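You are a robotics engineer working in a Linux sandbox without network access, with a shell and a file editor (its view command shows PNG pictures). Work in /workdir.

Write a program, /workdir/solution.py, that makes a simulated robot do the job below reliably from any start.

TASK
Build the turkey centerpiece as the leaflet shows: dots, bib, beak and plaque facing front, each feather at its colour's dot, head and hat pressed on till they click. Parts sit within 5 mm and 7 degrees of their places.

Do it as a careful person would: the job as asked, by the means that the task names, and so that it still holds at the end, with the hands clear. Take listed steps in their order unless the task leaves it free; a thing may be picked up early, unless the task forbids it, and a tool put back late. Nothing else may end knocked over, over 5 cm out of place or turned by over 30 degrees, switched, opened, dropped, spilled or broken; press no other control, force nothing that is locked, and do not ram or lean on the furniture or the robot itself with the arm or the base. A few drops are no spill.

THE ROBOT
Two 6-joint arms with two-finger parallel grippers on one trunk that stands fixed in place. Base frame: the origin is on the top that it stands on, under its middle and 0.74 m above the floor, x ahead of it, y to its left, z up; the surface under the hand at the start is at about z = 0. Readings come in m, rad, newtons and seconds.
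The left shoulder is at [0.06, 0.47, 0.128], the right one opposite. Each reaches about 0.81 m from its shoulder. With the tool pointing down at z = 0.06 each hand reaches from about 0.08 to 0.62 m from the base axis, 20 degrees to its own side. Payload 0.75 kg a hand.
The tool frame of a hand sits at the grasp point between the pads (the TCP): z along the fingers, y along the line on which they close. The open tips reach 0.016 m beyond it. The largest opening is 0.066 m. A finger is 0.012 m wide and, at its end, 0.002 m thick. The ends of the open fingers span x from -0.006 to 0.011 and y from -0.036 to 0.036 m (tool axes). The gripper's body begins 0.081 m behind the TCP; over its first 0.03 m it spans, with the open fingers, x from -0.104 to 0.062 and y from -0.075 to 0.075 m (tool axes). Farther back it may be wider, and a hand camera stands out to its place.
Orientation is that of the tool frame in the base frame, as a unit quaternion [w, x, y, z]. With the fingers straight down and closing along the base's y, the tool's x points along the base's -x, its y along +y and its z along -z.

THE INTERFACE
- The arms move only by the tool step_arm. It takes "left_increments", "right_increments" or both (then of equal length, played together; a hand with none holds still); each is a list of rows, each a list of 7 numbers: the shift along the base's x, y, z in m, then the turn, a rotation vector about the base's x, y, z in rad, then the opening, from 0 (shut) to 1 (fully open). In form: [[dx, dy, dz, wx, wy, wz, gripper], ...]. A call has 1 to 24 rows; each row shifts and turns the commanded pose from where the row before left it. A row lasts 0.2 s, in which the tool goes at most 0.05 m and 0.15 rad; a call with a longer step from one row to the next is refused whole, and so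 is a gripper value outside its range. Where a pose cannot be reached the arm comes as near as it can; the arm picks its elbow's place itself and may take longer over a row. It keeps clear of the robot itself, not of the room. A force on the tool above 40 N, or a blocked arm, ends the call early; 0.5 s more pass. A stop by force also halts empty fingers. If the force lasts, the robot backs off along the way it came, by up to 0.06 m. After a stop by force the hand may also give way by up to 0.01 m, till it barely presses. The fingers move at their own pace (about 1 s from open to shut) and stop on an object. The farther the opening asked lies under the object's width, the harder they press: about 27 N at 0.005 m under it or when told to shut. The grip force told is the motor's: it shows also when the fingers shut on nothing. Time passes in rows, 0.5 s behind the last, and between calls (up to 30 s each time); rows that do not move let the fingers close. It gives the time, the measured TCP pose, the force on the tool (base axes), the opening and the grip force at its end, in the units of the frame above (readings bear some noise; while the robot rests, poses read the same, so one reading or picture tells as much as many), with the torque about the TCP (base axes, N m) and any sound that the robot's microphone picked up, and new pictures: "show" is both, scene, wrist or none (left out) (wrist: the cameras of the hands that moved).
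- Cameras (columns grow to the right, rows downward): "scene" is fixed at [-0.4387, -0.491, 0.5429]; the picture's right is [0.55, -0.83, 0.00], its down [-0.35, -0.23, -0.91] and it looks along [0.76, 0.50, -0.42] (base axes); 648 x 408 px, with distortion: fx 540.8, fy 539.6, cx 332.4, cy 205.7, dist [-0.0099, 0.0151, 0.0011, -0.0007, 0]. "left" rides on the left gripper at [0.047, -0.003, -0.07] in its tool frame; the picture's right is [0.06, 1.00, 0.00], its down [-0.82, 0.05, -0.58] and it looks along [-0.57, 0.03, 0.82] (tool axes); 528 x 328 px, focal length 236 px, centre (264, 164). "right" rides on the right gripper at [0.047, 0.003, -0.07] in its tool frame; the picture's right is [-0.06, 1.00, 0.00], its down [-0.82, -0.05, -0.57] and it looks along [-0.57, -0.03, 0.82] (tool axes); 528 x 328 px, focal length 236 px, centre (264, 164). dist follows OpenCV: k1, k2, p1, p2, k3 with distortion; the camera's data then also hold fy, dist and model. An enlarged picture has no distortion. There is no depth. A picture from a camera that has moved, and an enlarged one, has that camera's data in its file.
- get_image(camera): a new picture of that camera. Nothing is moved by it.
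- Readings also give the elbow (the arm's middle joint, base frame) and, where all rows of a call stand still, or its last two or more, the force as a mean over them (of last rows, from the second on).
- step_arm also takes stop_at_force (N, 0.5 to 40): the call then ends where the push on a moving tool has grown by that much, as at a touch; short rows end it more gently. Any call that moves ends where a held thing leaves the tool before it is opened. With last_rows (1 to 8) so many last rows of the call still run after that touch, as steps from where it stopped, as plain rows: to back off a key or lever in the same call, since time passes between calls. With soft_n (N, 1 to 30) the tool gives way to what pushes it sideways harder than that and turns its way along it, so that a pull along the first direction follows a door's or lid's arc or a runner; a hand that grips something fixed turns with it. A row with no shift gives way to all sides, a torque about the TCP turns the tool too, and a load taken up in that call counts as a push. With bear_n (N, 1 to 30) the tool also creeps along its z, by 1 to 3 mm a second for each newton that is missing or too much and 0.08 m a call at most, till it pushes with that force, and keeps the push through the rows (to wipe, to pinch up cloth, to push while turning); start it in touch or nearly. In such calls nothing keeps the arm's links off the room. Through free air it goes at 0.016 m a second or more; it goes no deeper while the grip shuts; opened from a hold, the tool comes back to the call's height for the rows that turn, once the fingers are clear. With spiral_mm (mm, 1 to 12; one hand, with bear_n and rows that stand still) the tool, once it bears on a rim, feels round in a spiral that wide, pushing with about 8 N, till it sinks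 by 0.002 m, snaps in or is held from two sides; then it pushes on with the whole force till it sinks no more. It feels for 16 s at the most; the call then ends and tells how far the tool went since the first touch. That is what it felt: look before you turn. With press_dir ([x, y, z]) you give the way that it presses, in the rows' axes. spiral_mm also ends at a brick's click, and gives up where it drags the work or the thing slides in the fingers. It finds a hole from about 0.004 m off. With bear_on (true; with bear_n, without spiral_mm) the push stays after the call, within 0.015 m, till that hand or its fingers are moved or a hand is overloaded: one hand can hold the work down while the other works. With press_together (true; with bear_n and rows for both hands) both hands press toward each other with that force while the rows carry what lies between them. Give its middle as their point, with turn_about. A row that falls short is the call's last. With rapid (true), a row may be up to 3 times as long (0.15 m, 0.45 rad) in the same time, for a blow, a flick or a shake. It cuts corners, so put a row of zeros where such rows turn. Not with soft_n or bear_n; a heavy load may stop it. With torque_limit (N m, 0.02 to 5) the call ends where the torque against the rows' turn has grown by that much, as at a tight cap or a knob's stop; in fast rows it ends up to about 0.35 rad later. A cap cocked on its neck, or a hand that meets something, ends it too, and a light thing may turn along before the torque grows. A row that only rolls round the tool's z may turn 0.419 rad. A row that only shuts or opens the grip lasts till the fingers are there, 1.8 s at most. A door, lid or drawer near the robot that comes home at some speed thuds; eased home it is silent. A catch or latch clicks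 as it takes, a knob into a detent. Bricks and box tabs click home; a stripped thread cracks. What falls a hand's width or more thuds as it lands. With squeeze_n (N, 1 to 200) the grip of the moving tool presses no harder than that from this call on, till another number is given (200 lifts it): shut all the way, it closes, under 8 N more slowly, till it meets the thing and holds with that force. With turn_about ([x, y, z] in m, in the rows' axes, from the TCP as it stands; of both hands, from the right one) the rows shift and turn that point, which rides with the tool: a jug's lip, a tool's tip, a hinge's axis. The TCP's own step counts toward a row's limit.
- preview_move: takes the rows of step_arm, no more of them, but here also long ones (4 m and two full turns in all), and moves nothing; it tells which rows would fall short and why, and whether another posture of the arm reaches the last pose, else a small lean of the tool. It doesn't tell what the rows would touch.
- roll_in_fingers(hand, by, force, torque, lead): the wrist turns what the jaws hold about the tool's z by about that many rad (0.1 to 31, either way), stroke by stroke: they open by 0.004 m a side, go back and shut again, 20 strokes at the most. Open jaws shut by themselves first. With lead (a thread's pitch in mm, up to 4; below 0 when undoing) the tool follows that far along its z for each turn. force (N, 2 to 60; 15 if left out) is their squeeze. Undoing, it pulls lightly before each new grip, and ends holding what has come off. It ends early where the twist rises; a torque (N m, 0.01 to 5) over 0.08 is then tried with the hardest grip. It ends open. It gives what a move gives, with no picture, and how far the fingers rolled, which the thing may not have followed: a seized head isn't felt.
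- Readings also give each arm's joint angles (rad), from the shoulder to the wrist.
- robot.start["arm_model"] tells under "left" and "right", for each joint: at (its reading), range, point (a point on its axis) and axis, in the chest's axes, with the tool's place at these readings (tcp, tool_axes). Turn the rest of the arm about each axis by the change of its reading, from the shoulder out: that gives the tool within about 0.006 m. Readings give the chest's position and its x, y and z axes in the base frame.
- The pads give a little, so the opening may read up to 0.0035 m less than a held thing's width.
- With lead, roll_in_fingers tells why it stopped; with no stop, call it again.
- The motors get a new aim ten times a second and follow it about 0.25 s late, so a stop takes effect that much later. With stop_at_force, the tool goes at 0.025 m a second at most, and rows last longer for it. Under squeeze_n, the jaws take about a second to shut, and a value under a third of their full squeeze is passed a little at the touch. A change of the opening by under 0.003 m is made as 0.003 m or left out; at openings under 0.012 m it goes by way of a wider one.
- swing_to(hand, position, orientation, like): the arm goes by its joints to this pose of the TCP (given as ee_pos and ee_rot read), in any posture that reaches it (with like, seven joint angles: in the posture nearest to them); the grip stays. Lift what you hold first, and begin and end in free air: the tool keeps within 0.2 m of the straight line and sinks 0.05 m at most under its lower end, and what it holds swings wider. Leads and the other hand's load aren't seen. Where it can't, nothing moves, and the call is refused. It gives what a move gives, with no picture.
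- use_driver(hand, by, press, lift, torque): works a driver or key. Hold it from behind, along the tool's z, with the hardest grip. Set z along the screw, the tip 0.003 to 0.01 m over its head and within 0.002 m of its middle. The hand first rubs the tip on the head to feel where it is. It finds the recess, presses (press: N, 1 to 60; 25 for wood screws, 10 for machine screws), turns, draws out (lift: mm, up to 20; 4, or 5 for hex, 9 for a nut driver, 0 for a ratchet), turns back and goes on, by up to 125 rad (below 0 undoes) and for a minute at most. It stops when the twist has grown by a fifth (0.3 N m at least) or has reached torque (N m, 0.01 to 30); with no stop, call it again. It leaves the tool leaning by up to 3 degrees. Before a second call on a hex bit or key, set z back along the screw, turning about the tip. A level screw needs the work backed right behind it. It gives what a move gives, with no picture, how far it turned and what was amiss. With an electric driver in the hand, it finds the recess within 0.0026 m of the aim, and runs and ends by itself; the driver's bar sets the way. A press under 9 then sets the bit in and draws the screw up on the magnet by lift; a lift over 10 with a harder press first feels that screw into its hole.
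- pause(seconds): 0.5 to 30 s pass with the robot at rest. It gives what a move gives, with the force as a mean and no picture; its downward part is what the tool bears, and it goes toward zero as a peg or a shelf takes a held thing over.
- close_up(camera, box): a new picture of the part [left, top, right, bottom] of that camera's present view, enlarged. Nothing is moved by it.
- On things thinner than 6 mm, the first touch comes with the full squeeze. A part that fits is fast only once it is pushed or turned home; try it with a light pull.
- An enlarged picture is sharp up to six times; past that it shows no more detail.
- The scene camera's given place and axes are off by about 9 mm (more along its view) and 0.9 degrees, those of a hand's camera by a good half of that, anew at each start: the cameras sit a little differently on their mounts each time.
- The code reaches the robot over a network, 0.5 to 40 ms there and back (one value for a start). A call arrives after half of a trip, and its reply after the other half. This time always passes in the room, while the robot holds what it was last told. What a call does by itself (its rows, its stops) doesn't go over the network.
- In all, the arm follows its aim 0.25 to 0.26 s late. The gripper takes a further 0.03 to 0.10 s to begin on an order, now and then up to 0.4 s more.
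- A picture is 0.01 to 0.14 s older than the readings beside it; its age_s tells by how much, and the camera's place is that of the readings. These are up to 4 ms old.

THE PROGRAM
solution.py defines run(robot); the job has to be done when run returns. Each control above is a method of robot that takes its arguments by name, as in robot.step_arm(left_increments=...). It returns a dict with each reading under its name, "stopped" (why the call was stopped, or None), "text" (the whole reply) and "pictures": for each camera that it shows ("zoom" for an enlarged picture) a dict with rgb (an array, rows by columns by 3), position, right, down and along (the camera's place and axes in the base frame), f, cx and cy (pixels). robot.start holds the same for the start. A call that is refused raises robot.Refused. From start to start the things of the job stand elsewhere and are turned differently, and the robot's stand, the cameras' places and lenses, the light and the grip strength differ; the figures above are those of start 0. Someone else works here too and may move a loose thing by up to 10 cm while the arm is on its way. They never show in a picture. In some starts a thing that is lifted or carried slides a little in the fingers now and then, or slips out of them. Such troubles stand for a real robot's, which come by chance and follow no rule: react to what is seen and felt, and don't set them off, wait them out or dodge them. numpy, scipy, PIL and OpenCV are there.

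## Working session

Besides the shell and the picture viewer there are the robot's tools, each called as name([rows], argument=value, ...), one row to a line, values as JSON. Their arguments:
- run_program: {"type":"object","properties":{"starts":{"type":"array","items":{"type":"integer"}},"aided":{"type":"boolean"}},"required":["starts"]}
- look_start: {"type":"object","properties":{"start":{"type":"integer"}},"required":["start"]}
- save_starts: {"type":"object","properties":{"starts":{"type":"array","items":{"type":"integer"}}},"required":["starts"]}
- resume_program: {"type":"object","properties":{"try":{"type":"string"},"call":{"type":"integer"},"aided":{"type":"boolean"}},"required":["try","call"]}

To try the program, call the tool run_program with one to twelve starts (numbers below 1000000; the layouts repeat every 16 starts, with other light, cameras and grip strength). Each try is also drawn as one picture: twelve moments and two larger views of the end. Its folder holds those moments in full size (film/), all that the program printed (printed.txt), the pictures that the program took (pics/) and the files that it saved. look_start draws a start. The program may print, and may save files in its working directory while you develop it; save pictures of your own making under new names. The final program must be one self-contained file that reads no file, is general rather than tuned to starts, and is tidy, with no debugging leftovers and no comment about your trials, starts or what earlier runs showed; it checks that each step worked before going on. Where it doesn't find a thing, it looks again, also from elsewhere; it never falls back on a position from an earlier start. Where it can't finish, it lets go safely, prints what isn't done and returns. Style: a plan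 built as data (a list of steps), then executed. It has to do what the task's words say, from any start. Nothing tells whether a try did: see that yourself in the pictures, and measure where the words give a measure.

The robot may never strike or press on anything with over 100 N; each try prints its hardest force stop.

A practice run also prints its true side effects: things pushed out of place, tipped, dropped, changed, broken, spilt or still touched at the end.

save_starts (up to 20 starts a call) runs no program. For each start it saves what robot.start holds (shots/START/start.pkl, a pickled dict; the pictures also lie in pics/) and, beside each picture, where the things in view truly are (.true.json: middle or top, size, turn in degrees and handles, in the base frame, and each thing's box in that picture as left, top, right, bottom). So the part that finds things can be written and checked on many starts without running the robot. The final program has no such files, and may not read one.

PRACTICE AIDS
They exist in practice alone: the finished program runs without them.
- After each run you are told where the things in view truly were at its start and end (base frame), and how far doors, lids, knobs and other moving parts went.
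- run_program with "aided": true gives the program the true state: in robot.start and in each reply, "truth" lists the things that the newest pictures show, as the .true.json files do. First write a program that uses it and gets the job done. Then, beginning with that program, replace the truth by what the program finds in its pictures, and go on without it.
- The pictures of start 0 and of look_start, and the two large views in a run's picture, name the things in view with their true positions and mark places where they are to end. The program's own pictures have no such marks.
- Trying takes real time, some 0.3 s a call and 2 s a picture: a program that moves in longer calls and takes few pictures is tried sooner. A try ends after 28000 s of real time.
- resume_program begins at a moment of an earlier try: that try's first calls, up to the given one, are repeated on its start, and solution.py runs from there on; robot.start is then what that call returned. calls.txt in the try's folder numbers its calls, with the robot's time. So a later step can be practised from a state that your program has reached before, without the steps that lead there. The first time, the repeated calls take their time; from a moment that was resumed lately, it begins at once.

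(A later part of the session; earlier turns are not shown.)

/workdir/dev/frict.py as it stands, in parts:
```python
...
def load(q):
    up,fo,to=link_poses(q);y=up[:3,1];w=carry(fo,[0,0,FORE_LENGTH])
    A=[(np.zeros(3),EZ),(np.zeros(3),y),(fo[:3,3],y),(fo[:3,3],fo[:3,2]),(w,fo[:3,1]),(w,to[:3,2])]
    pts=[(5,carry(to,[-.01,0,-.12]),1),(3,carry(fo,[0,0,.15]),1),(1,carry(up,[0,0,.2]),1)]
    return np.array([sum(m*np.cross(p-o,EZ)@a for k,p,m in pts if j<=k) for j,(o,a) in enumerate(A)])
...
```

```bash
cd /workdir && cat src/78_plinth.py src/80_plan.py dev/hooks.py dev/full.py dev/show.py dev/tt.py
```

```text
# ---------------------------------------------------------------- turning the plinth to where it can be worked on

def rim_of(thing):
    skin = thing.shape.skin[thing.shape.skin[:, 2] > 20 * MM]
    return skin[(abs(skin[:, :2]) > skin[:, :2].max(0) - 3 * MM).any(1)]


def workable(room, pose, seats):
    """Whether every part could be brought into its seat if the plinth stood at this pose."""
    kept = {thing: (thing.base, thing.local) for thing in room.things.values()}
    room.things["plinth"].put(pose)
    try:
        for seat in seats:
            part, goals = room.things[seat.part], seat.goals(room)
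            start = part.pose if part.kind == "feather" else goals[0]
            if not best_of(room, part, ways_to_carry(room, part, start, goals, seat.depth)):
                return False
            part.put(goals[0], room.things[seat.base])
        return True
    finally:
        for thing, (base, local) in kept.items():
            thing.base, thing.local = base, local


def work_places(room):
    """Free poses for the plinth, the handiest first: its back to the left arm, and near to both arms."""
    plinth, shoulder = room.things["plinth"], room.arms[0].shoulder[:2, 3]
    obstacles, rim = Obstacles(room.standing([plinth])), rim_of(plinth)
    handy = shoulder + 0.49 * bearing(-59 * DEG, 0)[:2]
    steps = itertools.product(np.arange(-0.09, 0.09, 0.01), np.arange(-0.15, 0.07, 0.01), np.arange(-10, 6, 5) * DEG)
    for dx, dy, angle in sorted(steps, key=lambda step: np.hypot(*step[:2]) + 0.11 * abs(step[2])):
        x, y = handy + (dx, dy)
        pose = shift(x, y) @ turn(EZ, np.arctan2(y - shoulder[1], x - shoulder[0]) + 90 * DEG + angle)
        if obstacles.gap(carry(pose, rim)) > 18 * MM:
            yield pose


def slide_path(room, thing, goal):
    """Poses along a clear way over the table from the thing's place to the goal, or None."""
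    obstacles, start, rim = Obstacles(room.standing([thing])), level(thing.pose), rim_of(thing)
    ends = np.array([[*pose[:2, 3], heading(pose)] for pose in (start, goal)])
    ends[1, 2] = ends[0, 2] + offset(start, goal)[5]
    wanted = min(14 * MM, obstacles.gap(carry(start, rim)) - 1 * MM)
    for boldness in np.linspace(0.2 * min(room.setbacks, 1), 1, 600):
        stops = np.array([ends[0], *ends + room.random.normal(size=(2, 3)) * [0.06, 0.06, 0.3] * boldness, ends[1]])
        if boldness > 0.5 and room.random.random() < 0.5:
            stops[2:, 2] -= 2 * np.pi * np.sign(ends[1, 2] - ends[0, 2])
        path = [shift(x, y) @ turn(EZ, yaw) for a, b in zip(stops, stops[1:])
                for x, y, yaw in np.linspace(a, b, int(np.linalg.norm((b - a) * [1, 1, 0.13]) / (8 * MM)) + 2)[1:]]
        if all(obstacles.gap(carry(pose, rim)) > wanted for pose in room.random.permutation(path)):
            return path
    return None


def slide(room, thing, path):
    """Slides a thing along as much of the path as one hold allows."""
    obstacles = Obstacles(room.standing([thing]))

    def stretch(arm, grip):
        postures = []
        for tool in [stand_off(thing.pose @ grip.pose)] + [pose @ grip.pose for pose in path]:
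            joints = arm.joints_for(tool, 0.06)
            if joints is None or arm.margins(joints, obstacles, grip.gape)[0] < 6 * MM:
                break
            if postures and abs(joints - postures[-1]).max() > 1 or arm.joints_for(stand_off(tool), 0.03) is None:
                break
            postures.append(joints)
        return postures[1:]

    holds = [(arm, grip, stretch(arm, grip)) for arm in room.arms for grip in GRIPS[thing.kind]]
    arm, grip, postures = max(holds, key=lambda hold: len(hold[2]) * (1 - hold[1].fault / 3 + room.whim() / 3))
    if not postures:
        raise Setback(f"no hand can slide the {thing.name}")
    take(room, arm, thing, grip)
    try:
        arm.follow(np.array(postures), touching=True)
        end = path[len(postures) - 1]
        miss = offset(level(thing.pose), end)
        arm.glide(nudge(end, miss) @ grip.pose, touching=True)
    finally:
        let_go(arm)
        thing.put(level(thing.pose))


def place_plinth(room, seats):
    """Slides the plinth, stretch by stretch, till all of its seats are within reach."""
    plinth = room.things["plinth"]
    places = (pose for pose in itertools.islice(work_places(room), 120) if workable(room, pose, seats))
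    ways = ((pose, slide_path(room, plinth, pose)) for pose in itertools.islice(places, 10))
    goal, path = next((way for way in ways if way[1]), (None, None))
    for _ in range(6):
        if path is None:
            break
        distance, angle = apart(plinth.pose, goal)
        if distance < 16 * MM and angle < 7 * DEG and workable(room, plinth.pose, seats):
            return
        slide(room, plinth, path)
        track_plinth(room, go_and_see(room, plinth, plinth.pose, []), 10 * MM)
        path = slide_path(room, plinth, goal)
    raise Setback("the plinth cannot be brought to a place where it can be worked on")


# ---------------------------------------------------------------- the plan, and carrying it out

TRIES_PER_STEP = 5


@dataclass
class Step:
    job: str
    action: object
    arguments: tuple = ()


def inspect(room, seats):
    """Looks the finished turkey over, part by part."""
    plinth = room.things["plinth"]
    arm = go_and_see(room, plinth, plinth.pose, [], (35, 45), frontal=True)
    track_plinth(room, arm)
    amiss = [seat.part for seat in seats if not (examine(room, seat, arm) and seat.holds(room))]
    if amiss:
        raise Setback("out of place: " + ", ".join(amiss))


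def clear_hands(room):
    for arm in room.arms:
        room.park(arm)


def make_plan():
    """The leaflet's steps in its order, with what has to come before and after them."""
    fan = Seat("fan", "plinth", shift(0, 56 * MM, 21 * MM), 11 * MM, foot=(66, 9.3))
    feathers = [Seat(f"{colour} feather", "fan", fan_spoke(colour) @ shift(z=43 * MM), 23 * MM, turns=2)
                for colour in ("yellow", "green", "orange", "red", "purple", "teal", "pink")]
    body = Seat("body", "plinth", shift(0, -2 * MM, 21 * MM), 11 * MM, foot=(20, 14))
    head = Seat("head", "body", shift(z=84 * MM), 7 * MM, clicks=True)
    hat = Seat("hat", "head", shift(z=35.7 * MM), 7 * MM, turns=24, clicks=True)
    plaque = Seat("plaque", "plinth", shift(0, -60 * MM, 21 * MM), 11 * MM, foot=(60, 6))
    seats = [fan, *feathers, body, head, hat, plaque]
    return [
        Step("learn how the arms and cameras err", calibrate),
        Step("find the kit", find_missing),
        Step("turn the plinth to where both hands reach it", place_plinth, (seats,)),
        *[Step(f"fit the {seat.part}", mount, (seat,)) for seat in (fan, *feathers, body)],
        Step("set the head on", mount, (head,)),
        Step("press the head home", press_head, (head,)),
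        Step("set the hat on", mount, (hat,)),
        Step("press the hat home", press_hat, (hat,)),
        Step("fit the plaque", mount, (plaque,)),
        Step("look the turkey over", inspect, (seats,)),
        Step("take the hands away", clear_hands),
    ]


def free_hands(room, keep_feathers):
    """After a setback: gets the hands clear of the work, and puts back what they hold."""
    for arm in room.arms:
        if arm.held and not arm.grips:
            arm.held.forget()
            arm.held = None
        if arm.margins(arm.joints, room.obstacles(arm), arm.opening)[0] < 8 * MM:
            with suppress(Setback):
                lift(arm) if arm.held else draw_back(arm)
        arm.take_command()
        if arm.held and not (keep_feathers and arm.held.kind == "feather"):
            set_down(room, arm, *arm.held.taken_from)


def carry_out(room, step):
    """Does one step, afresh after each setback; tells whether it got done."""
    for room.setbacks in range(TRIES_PER_STEP):
        try:
            if room.setbacks:
                free_hands(room, keep_feathers=True)
                if step.action is not calibrate:
                    find_missing(room)
            step.action(room, *step.arguments)
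            return True
        except Setback as setback:
            print(f"Setback at '{step.job}': {setback}.")
    return False


def run(robot):
    room, plan = Room(robot), make_plan()
    undone = list(itertools.dropwhile(lambda step: carry_out(room, step), plan))
    if undone:
        with suppress(Setback):
            free_hands(room, keep_feathers=False)
        with suppress(Setback):
            clear_hands(room)
    print("Not done: " + "; ".join(step.job for step in undone) if undone else "The turkey is built.")


# ======== dev hooks
import pickle, time
np.set_printoptions(precision=2, suppress=True, linewidth=220)
DEV = dict(views=[], calls=0, truth={}, log=[], t0=time.time())
NAMES = {'turkey plinth':'plinth','tail fan':'fan','turkey body':'body','turkey head':'head','pilgrim hat':'hat','thanks plaque':'plaque','feather holder':'holder','turkey leaflet':'leaflet'}
LOG = open('dev.txt', 'w')
def say(*a):
    print('[%d]' % DEV['calls'], *a, file=LOG, flush=True)
def note_truth(r):
    for t in r.get('truth', []) or []:
        DEV['truth'][NAMES.get(t['name'], t['name'])] = t
class Spy:
    def __init__(s, robot):
        s.r = robot; s.start = DEV["start"] = robot.start; s.Refused = robot.Refused; note_truth(robot.start)
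    def __getattr__(s, n):
        f = getattr(s.r, n)
        def call(**a):
            r = f(**a); DEV['calls'] += 1; DEV['last'] = r; note_truth(r)
            if 'left_ft_force' in r: DEV['felt'] = r
            DEV['log'].append((n, a, {k: v for k, v in r.items() if k not in ('pictures', 'text')}))
            return r
        return call
def true_pose(name):
    t = DEV['truth'][name]
    P = shift(*t['centre'][:2], t['foot_top_z'][0]) @ turn(EZ, t['yaw'] * DEG)
    return P @ shift(y=5 * MM) if name == 'head' else P
_look = Room.look
def look(self, arm, *a, **k):
    v = _look(self, arm, *a, **k)
    v.rec = dict(call=DEV['calls'], side=arm.side, camera=v.camera, gains=arm.gains, f=v.focal, cx=v.picture['cx'], cy=v.picture['cy'], joints=arm.joints,
                 things={n: t.pose for n, t in self.things.items() if t.known}, arms=[(b.opening, [p for _, p in b.parts()]) for b in self.arms], fits=[],
                 truth=DEV['last'].get('truth'), why=DEV.get('why'))
    DEV['views'].append(v.rec)
    return v
Room.look = look
_sight = Room.sight
def sight(self, view, thing, cov, pose=None):
    f = _sight(self, view, thing, cov, pose); p = thing.pose if pose is None else pose
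    view.rec['fits'].append((thing.name, p, cov, f.pose, f.cov, f.support, f.count)); e = offset(p, f.pose)
    if not DEV.get('quiet'): say('   sight', thing.name, view.rec['side'], 'sup %.2f n %d' % (f.support, f.count), e[:3] / MM, e[3:] / DEG)
    return f
Room.sight = sight
_follow=Arm.follow
def follow(arm,path,touching=False,push=0.):
    q0,sag=arm.joints,arm.sag;h=_follow(arm,path,touching,push)
    DEV.setdefault('moves',[]).append(dict(call=DEV['calls'],side=arm.side,q0=q0,path=path,q=arm.joints,sag=sag,touching=touching,held=arm.held and arm.held.kind));return h
Arm.follow=follow
def dump():
    pickle.dump(DEV.get('moves'),open('moves.pkl','wb'))
    pickle.dump(DEV['views'], open('views.pkl', 'wb')); pickle.dump((DEV['log'], DEV['truth']), open('log.pkl', 'wb'))
    say('cpu %.0f s, wall %.0f s' % (time.process_time(), time.time() - DEV['t0']))
run2=run
def run(robot):
    try: run2(Spy(robot))
    except Setback as e: say('SETBACK', e); print('SETBACK', e)
    finally: dump()
# dev: logging around the real program
DEV['quiet']=1
def t2(n):
    t=DEV['truth'].get(n)
    return '%s %s y%s t%s'%(n.split()[0],[round(1000*x) for x in t['centre']],t['yaw'],t['tilt']) if t else ''
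def mm(e): return np.r_[e[:3]/MM,e[3:]/DEG].round(1)
def logged(owner,name,after=None,before=None):
    f=owner[name] if isinstance(owner,dict) else getattr(owner,name)
    def g(*a,**k):
        if before: say(*before(*a,**k))
        try: r=f(*a,**k)
        except Setback as e:
            if not getattr(e,'said',0): say('!! SETBACK in',name,':',e);e.said=1
            raise
        if after: say(*after(r,*a,**k))
        return r
    owner.__setitem__(name,g) if isinstance(owner,dict) else setattr(owner,name,g)
G_=globals()
logged(G_,'carry_out',before=lambda room,step:('== %s'%step.job,'t %.0f cpu %.0f'%(DEV.get('felt',{}).get('t',0),time.process_time())))
logged(G_,'identify',lambda r,room,t,g:(' identify',t.name,g[:2,3],r,'sup %.2f'%(DEV['views'][-1]['fits'][-1][5] if DEV['views'][-1]['fits'] else -1)))
logged(G_,'take',lambda r,room,arm,t,g:(' took',t.name,arm.side,'lean %.0f op %.1f'%(np.degrees(np.arccos(-g.pose[2,2])),arm.opening/MM)))
logged(G_,'recheck',lambda r,room,arm,t,d:('   recheck sup %.2f'%DEV['views'][-1]['fits'][-1][5],mm(offset(*DEV['views'][-1]['fits'][-1][1:4:2]))))
logged(G_,'set_down',lambda r,room,arm,p,b=None:(' set down',p[:2,3]))
logged(G_,'slide',before=lambda room,t,path:(' slide',len(path),mm(offset(t.pose,path[-1]))[[0,1,5]],'to',path[-1][:2,3]))
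logged(G_,'track_plinth',lambda r,room,arm,*a:('   plinth sup %.2f'%DEV['views'][-1]['fits'][-1][5],mm(offset(*DEV['views'][-1]['fits'][-1][1:4:2]))[[0,1,5]]))
logged(G_,'examine',lambda r,room,seat,*a,**k:(' examine',seat.part,r,mm(seat.miss(room)),t2(seat.part)))
logged(G_,'bear_down',lambda r,room,arm,tool:(' bear',r,arm.side,mm(offset(tool,arm.pose))[:3]))
for n in('mount','press_head','press_hat','place_plinth','calibrate','find_missing','free_hands','inspect','clear_hands'): logged(G_,n)
for c in(Seating,PegSeating): logged(c,'insert',lambda r,s:(' insert',s.part.kind,'IN' if r else 'OUT',mm(s.seat.miss(s.room)),t2(s.part.name)))
logged(PegSeating,'seen_height',lambda r,s:('   seen height %.1f'%(r/MM),))
_compare=compare
def compare(room,arm,thing,base,cov):
    p=thing.pose;c=_compare(room,arm,thing,base,cov);R=p[:3,:3];e=offset(p,thing.pose);F=DEV['views'][-1]['fits']
    say('   cmp',arm.side[0],'sup',*['%.2f'%f[5] for f in F],*((mm(np.r_[e[:3]@R,e[3:]@R]),) if c is not None else ['FAILED']));return c
_dump=dump
def dump():
    try:
        P={'plinth':true_pose('plinth')};T=Room(type('R',(),dict(start=DEV['start']))).things;out=[];bad=0
        for s in make_plan()[2].arguments[0]:
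            P[s.part]=G=P[s.base]@s.pose;t=DEV['truth'][s.part];d=(np.array(t['centre'])-carry(G,T[s.part].shape.centre))@G[:3,:3]/MM
            lean=abs(COLOURS.index(s.part.split()[0])-3)*20 if 'feather' in s.part else 0
            y=0 if s.part=='hat' else (t['yaw']-heading(G)/DEG+180/s.turns)%(360/s.turns)-180/s.turns
            ok=np.linalg.norm(d)<5 and abs(y)<7 and abs(t['tilt']-lean)<7;bad+=not ok
            out.append('%s%s %.1f/%.0f/%d'%('' if ok else '**',s.part[:3],np.linalg.norm(d),y,t['tilt']-lean))
        say('VERDICT','BAD' if bad else 'OK',*out);print('BAD' if bad else 'OK',*out)
    except KeyError as e: say('no truth',e)
    _dump()
# show.py RUN calls [scale]: pictures with the prior (red) and fitted (green) edges
exec(open('/workdir/dev/core.py').read())
S=all_shapes();ims=[];lab=[]
for run,calls in zip(sys.argv[1::2],sys.argv[2::2]):
  V={v.rec['call']:v for v in load_views(run if '/' in run else 'runs/'+run)}
  for c in calls.split(','):
    raw=c.endswith('r');v=V[int(c.rstrip('r'))];im=plain(v);im=np.clip(im*(140/max(np.percentile(im,80),60)),0,255).astype(np.uint8)
    for n,p,cov,fp,fc,sup,cnt in ([] if raw else v.rec['fits'][-3:]):
        oth=arm_parts(v.rec)+[(S[m],P) for m,P in v.rec['things'].items() if m!=n]
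        im=draw(v,[(S[n],fp)],oth,im)
    ims.append(im);lab.append('%s %s '%(c,v.rec['side'][0])+' '.join('%.2f'%f[5] for f in v.rec['fits'][-3:]))
sheet(ims,'/workdir/pics/a.png',cols=3,scale=1,labels=lab)
# tt.py RUN a b names : truth of things through calls a..b
import pickle,sys
log=pickle.load(open('runs/%s/log.pkl'%sys.argv[1],'rb'))[0];names=sys.argv[4].split(',');last=None
for i,(n,a,r) in enumerate(log,1):
    if int(sys.argv[2])<=i<=int(sys.argv[3]):
        s=' | '.join('%s %s y%s t%s'%(k,[round(1000*x) for x in t['centre']],t['yaw'],t['tilt']) for k in names for t in r.get('truth') or [] if k in t['name'])
        if s!=last or r.get('heard') or r.get('stopped'): print(i,n[:5],*[k[0] for k in a if 'incr' in k],s,r.get('heard') or '',r.get('stopped') or '')
        last=s
```

View /workdir/pics/a.png

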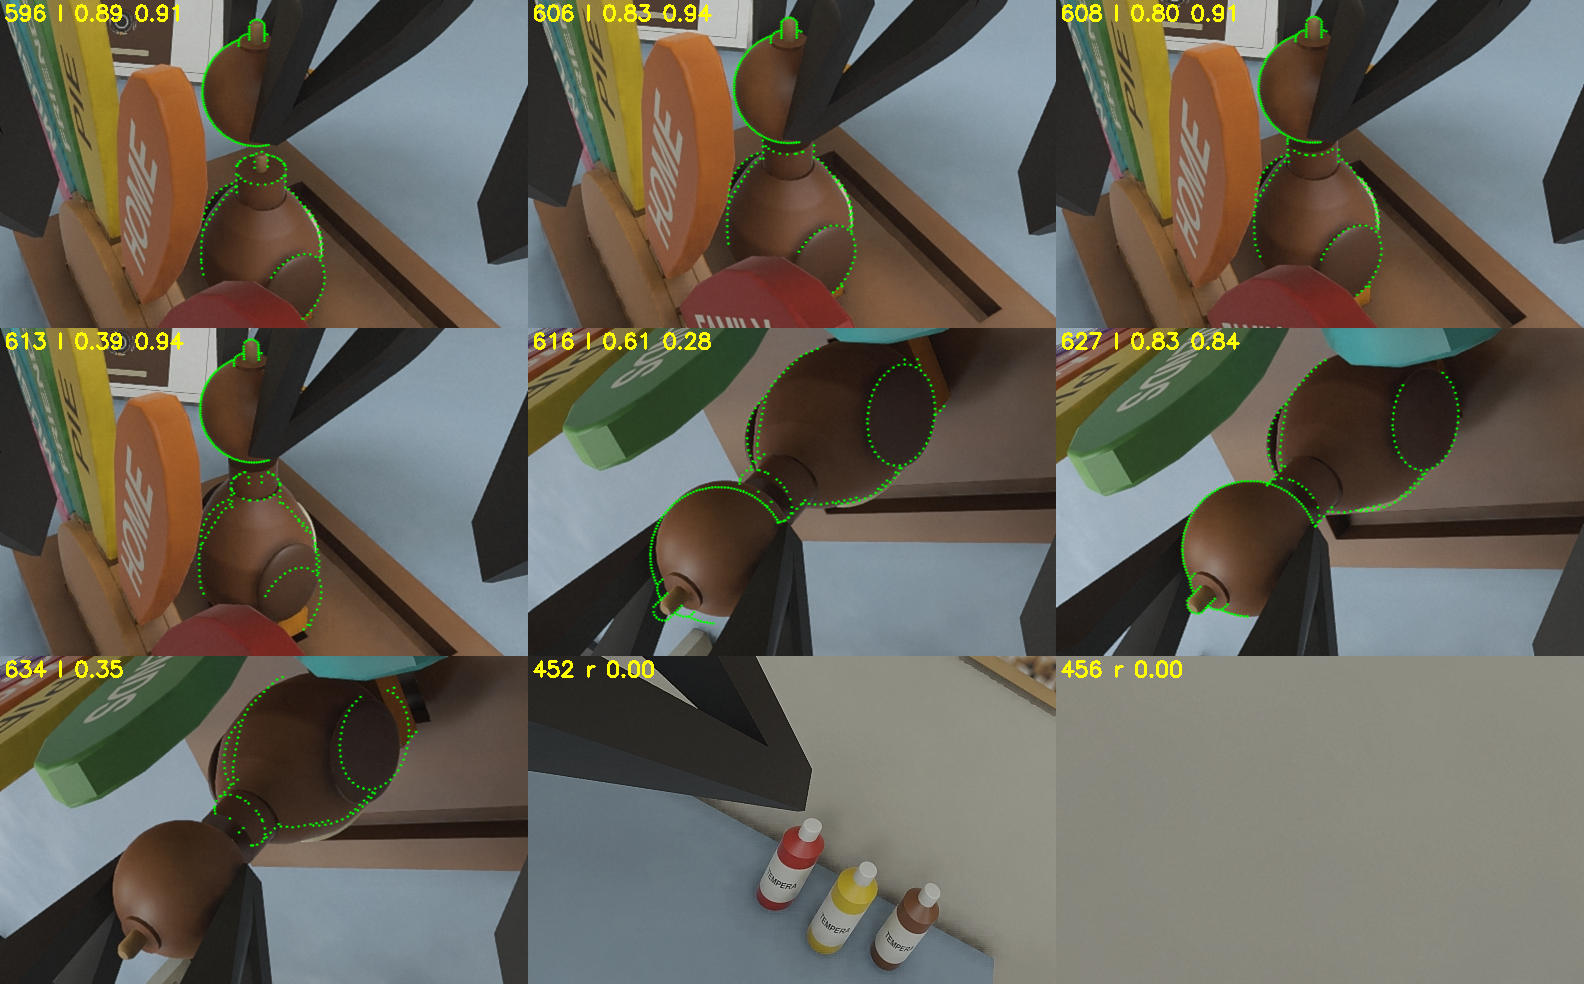

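```bash
cd /workdir && python3 dev/tt.py 021_start0 590 640 head,body | cut -c1-200; sed -n '/set the head on/,$p' runs/021_start0/dev.txt | head -40 | cut -c1-170
```

```text
590 step_ l head [312, 45, 142] y32.0 t0 | body [310, 48, 66] y31.0 t0  
594 step_ l head [312, 45, 143] y32.0 t0 | body [310, 48, 66] y31.0 t0  
595 step_ l head [312, 45, 144] y32.0 t1 | body [310, 48, 66] y31.0 t0  
598 step_ r head [311, 46, 141] y34.0 t0 | body [310, 48, 66] y31.0 t0  
599 step_ r head [312, 44, 136] y34.0 t0 | body [310, 48, 66] y31.0 t0  
600 step_ r head [312, 44, 134] y34.0 t0 | body [310, 48, 66] y31.0 t0  
601 step_ r head [312, 44, 137] y34.0 t1 | body [309, 48, 66] y32.0 t0  
602 step_ r head [312, 43, 136] y34.0 t0 | body [309, 48, 66] y32.0 t0  
603 step_ r head [312, 44, 136] y34.0 t0 | body [309, 48, 66] y32.0 t0  
604 step_ r head [314, 45, 132] y34.0 t1 | body [310, 49, 67] y32.0 t2  
605 step_ r head [313, 45, 131] y34.0 t1 | body [310, 49, 67] y32.0 t1  
607 step_ r head [314, 45, 134] y34.0 t1 | body [310, 49, 70] y32.0 t2  
609 step_ r head [314, 45, 141] y34.0 t1 | body [310, 48, 77] y32.0 t2  
610 step_ r head [318, 46, 143] y34.0 t1 | body [313, 49, 78] y33.0 t3  
614 step_ l head [318, 45, 143] y34.0 t1 | body [313, 48, 78] y33.0 t3  
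617 close head [318, 45, 143] y35.0 t1 | body [313, 48, 78] y33.0 t3  
618 step_ r head [319, 46, 135] y33.0 t1 | body [313, 49, 70] y31.0 t5  
619 step_ r head [319, 46, 135] y32.0 t1 | body [313, 49, 70] y31.0 t5  
620 step_ r head [319, 46, 133] y32.0 t1 | body [313, 49, 68] y31.0 t5  
621 step_ r head [316, 44, 135] y33.0 t1 | body [311, 48, 70] y32.0 t3  
622 step_ r head [317, 45, 136] y33.0 t1 | body [312, 49, 70] y32.0 t3  
623 step_ r head [317, 45, 133] y32.0 t1 | body [312, 48, 68] y32.0 t3  
624 step_ r head [316, 46, 133] y32.0 t1 | body [311, 49, 67] y32.0 t3  
625 step_ r head [317, 46, 133] y32.0 t1 | body [312, 49, 68] y32.0 t4  
626 step_ r head [316, 46, 133] y33.0 t1 | body [312, 49, 67] y32.0 t3  
628 step_ r head [316, 46, 138] y33.0 t1 | body [311, 48, 72] y32.0 t3  
630 step_ r head [318, 47, 151] y33.0 t1 | body [313, 50, 86] y32.0 t2  
631 step_ r head [315, 45, 148] y33.0 t3 | body [310, 48, 83] y32.0 t2  
635 step_ l head [315, 44, 148] y33.0 t3 | body [310, 48, 83] y32.0 t2  
636 step_ l head [315, 44, 149] y33.0 t3 | body [311, 48, 83] y32.0 t2  
[572] == set the head on t 1208 cpu 40
[579]    recheck sup 0.86 [-0.6  0.3  0.7  0.2 -0.1  0.3]
[581]    recheck sup 0.85 [ 0.3 -0.  -0.  -0.1 -0.  -0.1]
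[585]  took head right lean 20 op 35.7
[592]    cmp l sup 0.89 0.87 [ 2.2  1.6  1.  -0.3 -0.6 -2. ]
[596]    cmp l sup 0.89 0.91 [-0.5 -0.2 -0.4  0.   0.  -0. ]
[597]    cmp r sup 0.00 FAILED
[606]    cmp l sup 0.83 0.94 [-2.1 -0.2  1.  -0.2 -0.2 -0.2]
[606]    seen height 7.0
[608]    cmp l sup 0.80 0.91 [-2.8  0.7 -1.1  0.7 -0.6 -0.6]
[608]    seen height 8.7
[608]  insert head OUT [-2.6  1.3  8.7  1.  -1.5 -1.2] head [314, 45, 134] y34.0 t1
[611]    plinth sup 0.84 [ 1.1 -1.7 -0.1]
[613]    cmp l sup 0.39 0.94 [-0.1 -1.5  0.5 -0.5 -0.4 -0.3]
[616]    cmp l sup 0.61 0.28 FAILED
[617]    cmp r sup 0.67 0.79 [ 0.2 -0.2 -0.3  0.1  0.5  2.5]
[627]    cmp l sup 0.83 0.84 [ 1.7 -0.2 -0.3 -0.6 -1.5  0.1]
[627]    seen height 7.1
[629]    cmp l sup 0.85 0.82 [ 1.   1.1 -3.5 -0.2 -0.5 -0.1]
[629]    seen height 8.4
[629]  insert head OUT [ 2.4  1.3  8.4 -0.7 -1.9 -0. ] head [316, 46, 138] y33.0 t1
[632]    plinth sup 0.80 [-2.2  0.1 -0.1]
[634]    cmp l sup 0.35 FAILED
[637]    cmp l sup 0.34 FAILED
[638]    cmp r sup 0.90 0.76 [-1.3 -0.4  1.3  0.7  2.4  0.4]
[640]    cmp l sup 0.35 0.91 [-1.   3.5 -0.3 -1.7 -2.1  2.5]
[644]    cmp l sup 0.36 0.79 [ 3.4 -1.3 -3.   1.9  1.9  1.6]
[645]    cmp r sup 0.00 FAILED
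[655]    cmp l sup 0.61 0.79 [-0.6  1.3 -2.   0.3  0.2  0.2]
[655]    seen height 7.8
[657]    cmp l sup 0.38 0.79 [ 1.7 -0.8  2.4 -0.1  0.6  0.4]
[657]    seen height 12.4
[657]  insert head OUT [ 1.2  1.3 12.4  0.3  0.5  0.6] head [312, 42, 143] y28.0 t1
[660]    plinth sup 0.73 [ 0.2 -0.8  0. ]
[662]    cmp l sup 0.32 FAILED
[666]    cmp l sup 0.45 0.91 [-0.4  0.1  1.9 -0.2  0.1  0.1]
[667]    cmp r sup 0.00 FAILED
[667] !! SETBACK in mount : the head does not go into its place
[678]  set down [ 0.32 -0.25]
[684]    recheck sup 0.87 [ 0.7  3.  -0.  -0.  -0.  -4.2]
```

```bash
cd /workdir && cat dev/core.py | head -40; cat > /tmp/q.py <<'E'
import pickle,numpy as np
np.set_printoptions(precision=2,suppress=True,linewidth=200)
M=pickle.load(open('runs/021_start0/moves.pkl','rb'));log=pickle.load(open('runs/021_start0/log.pkl','rb'))[0]
for m in M:
    if 440<=m['call']<=470 and m['side']=='right':
        r=log[m['call']-1][2]
        print(m['call'],len(m['path']),'q0',m['q0'],'goal',m['path'][-1],'q',m['q'],'true',np.array(r['right_joint angles']),'sag',m['sag'])
E
python3 /tmp/q.py; sed -n 445,458p runs/021_start0/calls.txt | cut -c1-200
```

```text
# dev: loads the sources and offers drawing + data helpers
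import sys,glob,pickle,json,os,time
for f in sorted(glob.glob('/workdir/src/*.py')): exec(compile(open(f).read(),f,'exec'))
from PIL import Image
np.set_printoptions(precision=2,suppress=True,linewidth=200)
NAMES = {'turkey plinth':'plinth','tail fan':'fan','turkey body':'body','turkey head':'head','pilgrim hat':'hat','thanks plaque':'plaque','feather holder':'holder','turkey leaflet':'leaflet'}
def draw(view,things,others=(),im=None,col=(0,255,0),scale=1):
    if im is None: im=cv2.resize(np.clip(view.rgb*255,0,255).astype(np.uint8),None,fx=scale,fy=scale,interpolation=cv2.INTER_CUBIC)
    for i,(s,p) in enumerate(things):
        e=visible_edges(view,s,p,[t for j,t in enumerate(things) if j!=i]+list(others),250)
        if e is not None:
            for u in (e.pixels+.5)*scale-.5: cv2.circle(im,tuple(int(x) for x in np.round(u*16)),10,col,-1,cv2.LINE_AA,4)
    return im
def plain(view): return np.clip(view.rgb*255,0,255).astype(np.uint8)
def sheet(ims,out,cols=3,scale=.8,rot=True,labels=None):
    h=max(i.shape[0] for i in ims);w=max(i.shape[1] for i in ims);rows=(len(ims)+cols-1)//cols;M=np.zeros((h*rows,w*cols,3),np.uint8)
    for k,i in enumerate(ims):
        i=np.ascontiguousarray(i[::-1,::-1] if rot else i)
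        if labels is not None: cv2.putText(i,str(labels[k]),(4,20),0,.7,(255,255,0),2)
        M[k//cols*h:k//cols*h+i.shape[0],k%cols*w:k%cols*w+i.shape[1]]=i
    Image.fromarray(M).resize((int(M.shape[1]*scale),int(M.shape[0]*scale)),Image.LANCZOS).save(out)
def load_views(run):
    recs=pickle.load(open(run+'/views.pkl','rb'))
    files=[f for f in sorted(glob.glob(run+'/pics/*.png'),key=lambda f:int(os.path.basename(f).split('_')[0])) if not os.path.basename(f).startswith('000_') and 'scene' not in f]
    assert len(files)>=len(recs),(len(files),len(recs))
    out=[]
    for r,f in zip(recs,files):
        v=View(dict(rgb=np.array(Image.open(f).convert('RGB')),f=r['f'],cx=r['cx'],cy=r['cy']),r['camera'],r['gains']);v.rec=r;v.file=f;out.append(v)
    return out
def arm_parts(r):
    return [p for o,P in r['arms'] for p in zip((hand_shape(round(o,4)),FOREARM,UPPER_ARM),P)]+[(POLE,np.eye(4)),(ARM_BASE,shift(.06,.47)),(ARM_BASE,shift(.06,-.47))]
def all_shapes():
    return {"plinth": plinth_shape(), "holder": holder_shape(), "leaflet": leaflet_shape(),"fan": fan_shape(), "plaque": plaque_shape(), "body": body_shape(), "head": head_shape(),"hat": hat_shape(), **{f"{c} feather": feather_shape(c) for c in COLOURS}}
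451 17 q0 [ 0.94  0.32  0.84 -1.27  2.19  0.61] goal [ 1.08  0.57  1.1   0.11  1.11 -0.54] q [ 0.64  0.46  0.09 -0.84  2.06 -0.42] true [ 0.64  0.27  0.    0.27 -0.84  2.06 -0.42] sag [-6.77 -0.85  1.42 10.04 -4.35 -0.64]
455 20 q0 [ 0.64  0.46  0.09 -0.84  2.06 -0.42] goal [ 0.83  0.93  0.58  0.5   1.22 -2.45] q [ 0.72  0.43  0.22 -0.84  1.98  0.43] true [ 0.72  0.24  0.    0.4  -0.84  1.98  0.42] sag [-6.55 -0.8   1.93 10.52 -4.83 -0.7 ]
459 20 q0 [ 0.72  0.43  0.22 -0.84  1.98  0.43] goal [ 1.08  0.57  1.1   0.11  1.11 -0.54] q [ 0.44 -0.14  1.04 -0.44  1.72 -0.23] true [ 0.44 -0.34  0.    1.23 -0.44  1.72 -0.23] sag [-6.49 -0.55  2.11 11.19 -5.21 -2.14]
462 27 q0 [ 0.44 -0.14  1.04 -0.44  1.72 -0.23] goal [ 0.83  0.93  0.58  0.5   1.22 -2.45] q [ 0.7   0.13  0.72 -0.9   2.19  0.06] true [ 0.7  -0.06  0.    0.91 -0.9   2.19  0.05] sag [-6.17 -0.19  2.14 11.46 -5.52 -2.29]
466 18 q0 [ 0.7   0.13  0.72 -0.9   2.19  0.06] goal [ 1.08  0.57  1.1   0.11  1.11 -0.54] q [ 0.4  -0.5   1.16 -0.63  1.6  -0.12] true [ 0.4  -0.69  0.    1.35 -0.62  1.6  -0.13] sag [-6.11  0.21  2.07 12.17 -6.   -3.54]
469 34 q0 [ 0.4  -0.5   1.16 -0.63  1.6  -0.12] goal [ 0.83  0.93  0.58  0.5   1.22 -2.45] q [ 0.61 -0.24  0.99 -0.81  2.19  0.22] true [ 0.61 -0.43  0.    1.19 -0.81  2.19  0.22] sag [-5.77  0.74  2.04 12.53 -6.25 -3.75]
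445 945.0 s step_arm
446 947.3 s step_arm
447 953.0 s step_arm
448 955.6 s step_arm
449 957.3 s step_arm
450 962.6 s step_arm
451 963.4 s step_arm
452 963.4 s close_up
453 968.2 s step_arm
454 968.9 s step_arm
455 969.8 s step_arm
456 969.8 s close_up
457 969.8 s close_up
458 972.9 s step_arm
```

```bash
cd /workdir && cat > /tmp/q.py <<'E'
import pickle,numpy as np,glob
np.set_printoptions(precision=2,suppress=True,linewidth=200)
M=pickle.load(open('runs/021_start0/moves.pkl','rb'));log=pickle.load(open('runs/021_start0/log.pkl','rb'))[0]
for m in M:
    if 380<=m['call']<=451 and m['side']=='right':
        r=log[m['call']-1][2]
        print(m['call'],len(m['path']),'goal',m['path'][-1],'q',m['q'],'sag',m['sag'])
print()
for d in sorted(glob.glob('runs/021_*')):
    M=pickle.load(open(d+'/moves.pkl','rb'))
    print(d,[(m['call'],m['side'][0],float(abs(m['q']-m['path'][-1]).max().round(2))) for m in M if abs(m['q']-m['path'][-1]).max()>0.05][:12])
E
python3 /tmp/q.py
```

```text
380 58 goal [ 0.79  0.13  1.94  1.21  1.13 -0.16] q [ 2.01  0.3   1.79 -1.65  2.19  0.74] sag [-2.37 -0.21 -0.43  1.38 -0.75 -1.18]
384 55 goal [0.77 0.8  1.12 1.14 1.2  2.4 ] q [ 2.24  0.3   1.95 -2.02  2.19  0.72] sag [-2.98 -0.3  -0.35  2.81 -1.28 -1.63]
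390 72 goal [ 0.79  0.13  1.94  1.21  1.13 -0.16] q [ 2.37 -0.15  1.8  -0.7   1.89  1.61] sag [-3.72 -0.05 -0.76  4.38 -1.77 -0.79]
395 69 goal [0.77 0.8  1.12 1.14 1.2  2.4 ] q [ 1.4   0.72  0.54 -0.25  1.82  0.02] sag [-4.51  0.09 -0.7   5.34 -2.16 -1.68]
406 28 goal [0.77 0.8  1.12 1.14 1.2  2.4 ] q [ 1.13  1.02  0.09 -0.11  2.04 -0.2 ] sag [-4.82  0.13 -0.4   6.03 -2.47 -0.49]
410 56 goal [ 0.79  0.13  1.94  1.21  1.13 -0.16] q [ 1.12  0.87  0.66 -1.16  2.19  0.4 ] sag [-5.    0.01  0.11  6.66 -2.88  0.81]
426 22 goal [ 0.8   0.63  1.1   0.62  1.69 -0.92] q [ 1.61  0.54  1.   -1.23  2.19  0.22] sag [-5.17 -0.36  0.75  7.84 -3.41  0.53]
430 39 goal [-0.25 -0.2   1.45  0.    1.5   0.  ] q [ 0.95  0.35  0.81 -1.28  2.19  0.59] sag [-5.58 -0.32  0.8   8.77 -3.66 -0.04]
435 29 goal [-0.25 -0.2   1.45  0.    1.5   0.  ] q [ 0.94  0.33  0.84 -1.27  2.19  0.61] sag [-6.18 -0.59  1.12  9.41 -4.01 -0.34]
451 17 goal [ 1.08  0.57  1.1   0.11  1.11 -0.54] q [ 0.64  0.46  0.09 -0.84  2.06 -0.42] sag [-6.77 -0.85  1.42 10.04 -4.35 -0.64]

runs/021_start0 [(339, 'r', 0.93), (348, 'l', 0.1), (353, 'r', 2.29), (360, 'r', 2.3), (380, 'r', 2.86), (384, 'r', 3.16), (390, 'r', 1.9), (395, 'r', 2.37), (406, 'r', 2.6), (410, 'r', 2.37), (426, 'r', 1.85), (430, 'r', 1.28)]
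runs/021_start1 [(271, 'l', 2.95), (275, 'l', 2.63), (313, 'l', 0.85), (315, 'l', 0.89), (361, 'l', 0.88), (363, 'l', 1.02), (400, 'l', 0.98), (402, 'l', 1.06), (432, 'l', 1.0), (434, 'l', 1.04), (470, 'l', 3.47), (473, 'l', 3.45)]
runs/021_start2 []
runs/021_start3 [(123, 'l', 0.06)]
runs/021_start4 []
runs/021_start5 []
```

```bash
cd /workdir && cat > /tmp/q.py <<'E'
import pickle,numpy as np,glob,sys
np.set_printoptions(precision=2,suppress=True,linewidth=200)
for run,side,a,b in (('021_start0','right',330,339),('021_start1','left',262,271)):
    M=pickle.load(open('runs/%s/moves.pkl'%run,'rb'));log=pickle.load(open('runs/%s/log.pkl'%run,'rb'))[0]
    for m in M:
        if a<=m['call']<=b and m['side']==side:
            print(m['call'],len(m['path']),'q0',m['q0'],'goal',m['path'][-1],'q',m['q'],'sag',m['sag'])
            last=m
    print(last['path'][::3]);print('min',last['path'].min(0),'max',last['path'].max(0))
    for i in range(b-4,b+1):
        n,a_,r=log[i-1]
        print(i,n,[(k,len(v)) for k,v in a_.items() if 'incr' in k],np.array(r.get(side+'_joint angles',0)),r.get('stopped'),[ (k,v) for k,v in r.items() if isinstance(v,str) and k!='stopped'])
E
python3 /tmp/q.py; python3 -c "
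import pickle;s=pickle.load(open('/workdir/shots/0/start.pkl','rb'));print(s['arm_model']['right']['range'],s['arm_model']['right']['at'])"
```

```text
332 28 q0 [-0.24 -0.21  1.46 -0.01  1.5   0.01] goal [0.79 0.52 1.5  1.28 0.85 2.41] q [0.79 0.52 1.5  1.27 0.85 2.41] sag [-0.01  0.   -0.    0.    0.   -0.01]
339 92 q0 [0.79 0.52 1.5  1.27 0.85 2.41] goal [ 1.61  0.04  2.35 -2.49  0.94 -0.61] q [ 1.75  0.01  2.03 -2.25  1.06  0.32] sag [-0.01  0.    0.    0.01  0.   -0.01]
[[ 0.81  0.48  1.48  1.25  0.83  2.41]
 [ 0.86  0.34  1.44  1.19  0.78  2.41]
 [ 0.92  0.21  1.41  1.12  0.73  2.41]
 [ 0.97  0.07  1.37  1.06  0.67  2.41]
 [ 1.03 -0.07  1.33  1.    0.62  2.41]
 [ 1.08 -0.2   1.29  0.93  0.57  2.41]
 [ 1.14 -0.34  1.25  0.87  0.51  2.41]
 [ 1.19 -0.48  1.21  0.8   0.46  2.41]
 [ 1.25 -0.61  1.17  0.74  0.41  2.41]
 [ 1.3  -0.75  1.13  0.67  0.35  2.41]
 [ 1.34 -0.84  1.11  0.63  0.32  2.41]
 [ 1.4  -0.85  1.22  0.41  0.39  2.17]
 [ 1.45 -0.85  1.34  0.19  0.47  1.92]
 [ 1.51 -0.86  1.46 -0.03  0.55  1.67]
 [ 1.57 -0.87  1.57 -0.26  0.63  1.42]
 [ 1.62 -0.88  1.69 -0.48  0.7   1.18]
 [ 1.68 -0.89  1.8  -0.7   0.78  0.93]
 [ 1.74 -0.9   1.92 -0.92  0.86  0.68]
 [ 1.79 -0.9   2.03 -1.14  0.93  0.43]
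 [ 1.85 -0.91  2.15 -1.36  1.01  0.18]
 [ 1.91 -0.92  2.27 -1.59  1.09 -0.06]
 [ 1.97 -0.93  2.38 -1.81  1.17 -0.31]
 [ 2.02 -0.94  2.5  -2.03  1.24 -0.56]
 [ 2.06 -0.94  2.57 -2.18  1.3  -0.73]
 [ 2.   -0.81  2.54 -2.22  1.25 -0.71]
 [ 1.94 -0.67  2.51 -2.26  1.2  -0.69]
 [ 1.88 -0.54  2.48 -2.3   1.15 -0.68]
 [ 1.81 -0.41  2.45 -2.34  1.1  -0.66]
 [ 1.75 -0.27  2.42 -2.39  1.05 -0.65]
 [ 1.69 -0.14  2.39 -2.43  1.   -0.63]
 [ 1.63 -0.    2.36 -2.47  0.95 -0.62]]
min [ 0.81 -0.94  1.11 -2.49  0.32 -0.73] max [2.06 0.48 2.57 1.25 1.3  2.41]
335 step_arm [('right_increments', 24)] [ 1.31 -0.77  0.    1.38  0.59  0.39  2.5 ] None [('right hand out of reach, approached as far as the arm can', "row 2 (row 2: the arm can't take that pose from this posture; short by 0.033 m and 0.07 rad)")]
336 step_arm [('right_increments', 24)] [ 1.31 -0.76  0.    1.66 -0.09  0.8   1.33] None []
337 step_arm [('right_increments', 24)] [ 1.88 -0.75  0.    2.11 -1.59  1.2   0.84] None []
338 step_arm [('right_increments', 24)] [ 1.8  -0.3   0.    2.25 -2.24  1.13  0.35] None []
339 step_arm [('right_increments', 10)] [ 1.75 -0.18  0.    2.23 -2.25  1.06  0.32] None [('right hand out of reach, approached as far as the arm can', 'row 4 (row 4: the arm would meet the other arm; short by 0.008 m and 0.017 rad)')]
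263 7 q0 [-0.53  0.02  1.78  0.14  1.32  0.92] goal [-0.53  0.1   1.88  0.13  1.18  0.95] q [-0.53  0.1   1.87  0.13  1.18  0.95] sag [-0.01 -0.    0.    0.    0.   -0.  ]
265 3 q0 [-0.53  0.1   1.87  0.13  1.18  0.95] goal [-0.51  0.11  1.94  0.12  1.09  0.97] q [-0.51  0.11  1.93  0.12  1.1   0.96] sag [-0.01 -0.01  0.    0.    0.   -0.  ]
266 1 q0 [-0.51  0.11  1.93  0.12  1.1   0.96] goal [-0.51  0.11  1.94  0.12  1.09  0.97] q [-0.51  0.1   1.94  0.12  1.09  0.97] sag [-0.   -0.01  0.01  0.   -0.    0.  ]
268 6 q0 [-0.51  0.1   1.94  0.12  1.09  0.97] goal [-0.51  0.04  1.84  0.12  1.24  0.97] q [-0.51  0.04  1.84  0.12  1.25  0.98] sag [-0.   -0.    0.01  0.    0.    0.  ]
271 52 q0 [-0.51  0.04  1.84  0.12  1.25  0.98] goal [-1.03  0.42  1.13  0.12  1.58 -1.55] q [ 1.92 -0.74  1.51 -2.58  2.27 -1.18] sag [-0. -0.  0.  0. -0. -0.]
[[-0.53  0.01  1.83  0.12  1.22  0.86]
 [-0.58 -0.1   1.78  0.14  1.15  0.52]
 [-0.63 -0.21  1.74  0.15  1.07  0.18]
 [-0.68 -0.32  1.7   0.17  0.99 -0.16]
 [-0.73 -0.42  1.66  0.19  0.92 -0.5 ]
 [-0.78 -0.53  1.61  0.2   0.84 -0.85]
 [-0.83 -0.64  1.57  0.22  0.76 -1.19]
 [-0.88 -0.75  1.53  0.24  0.69 -1.53]
 [-0.91 -0.82  1.5   0.25  0.64 -1.76]
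 [-0.93 -0.68  1.46  0.23  0.74 -1.73]
 [-0.94 -0.54  1.42  0.22  0.85 -1.71]
 [-0.95 -0.41  1.37  0.2   0.95 -1.69]
 [-0.97 -0.27  1.33  0.19  1.06 -1.67]
 [-0.98 -0.13  1.29  0.18  1.16 -1.64]
 [-0.99  0.01  1.25  0.16  1.27 -1.62]
 [-1.01  0.15  1.21  0.15  1.37 -1.6 ]
 [-1.02  0.28  1.17  0.13  1.48 -1.57]
 [-1.03  0.42  1.13  0.12  1.58 -1.55]]
min [-1.03 -0.82  1.13  0.12  0.64 -1.76] max [-0.53  0.42  1.83  0.25  1.58  0.86]
267 step_arm [('left_increments', 3)] [ 0.51 -0.1   0.    2.13 -0.12  1.09 -0.97] None []
268 step_arm [('left_increments', 9)] [ 0.51 -0.15  0.    2.04 -0.12  1.25 -0.98] None []
269 step_arm [('left_increments', 24)] [ 1.02 -0.98  0.    1.71 -0.41  0.68  1.76] None []
270 step_arm [('left_increments', 24)] [ 1.19 -0.94  0.    1.68 -0.63  0.77  1.99] None [('left hand out of reach, approached as far as the arm can', "row 4 (row 4: the arm can't take that pose from this posture; short by 0.006 m and 0.017 rad)")]
271 step_arm [('left_increments', 7)] [ 1.25 -0.95  0.    1.71 -0.58  0.92  1.94] None [('left hand out of reach, approached as far as the arm can', "row 3 (row 3: the arm can't take that pose from this posture; short by 0.006 m and 0.017 rad)")]
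[[-3.05433, 3.05433], [-1.81514, 1.22173], [0.0, 0.0], [0.03491, 3.10669], [-3.05433, 3.05433], [-1.8326, 2.19911], [-3.05433, 3.05433]] [0.96621, 0.60772, 0.0, 0.70633, 0.00105, 1.85197, 0.95609]
```

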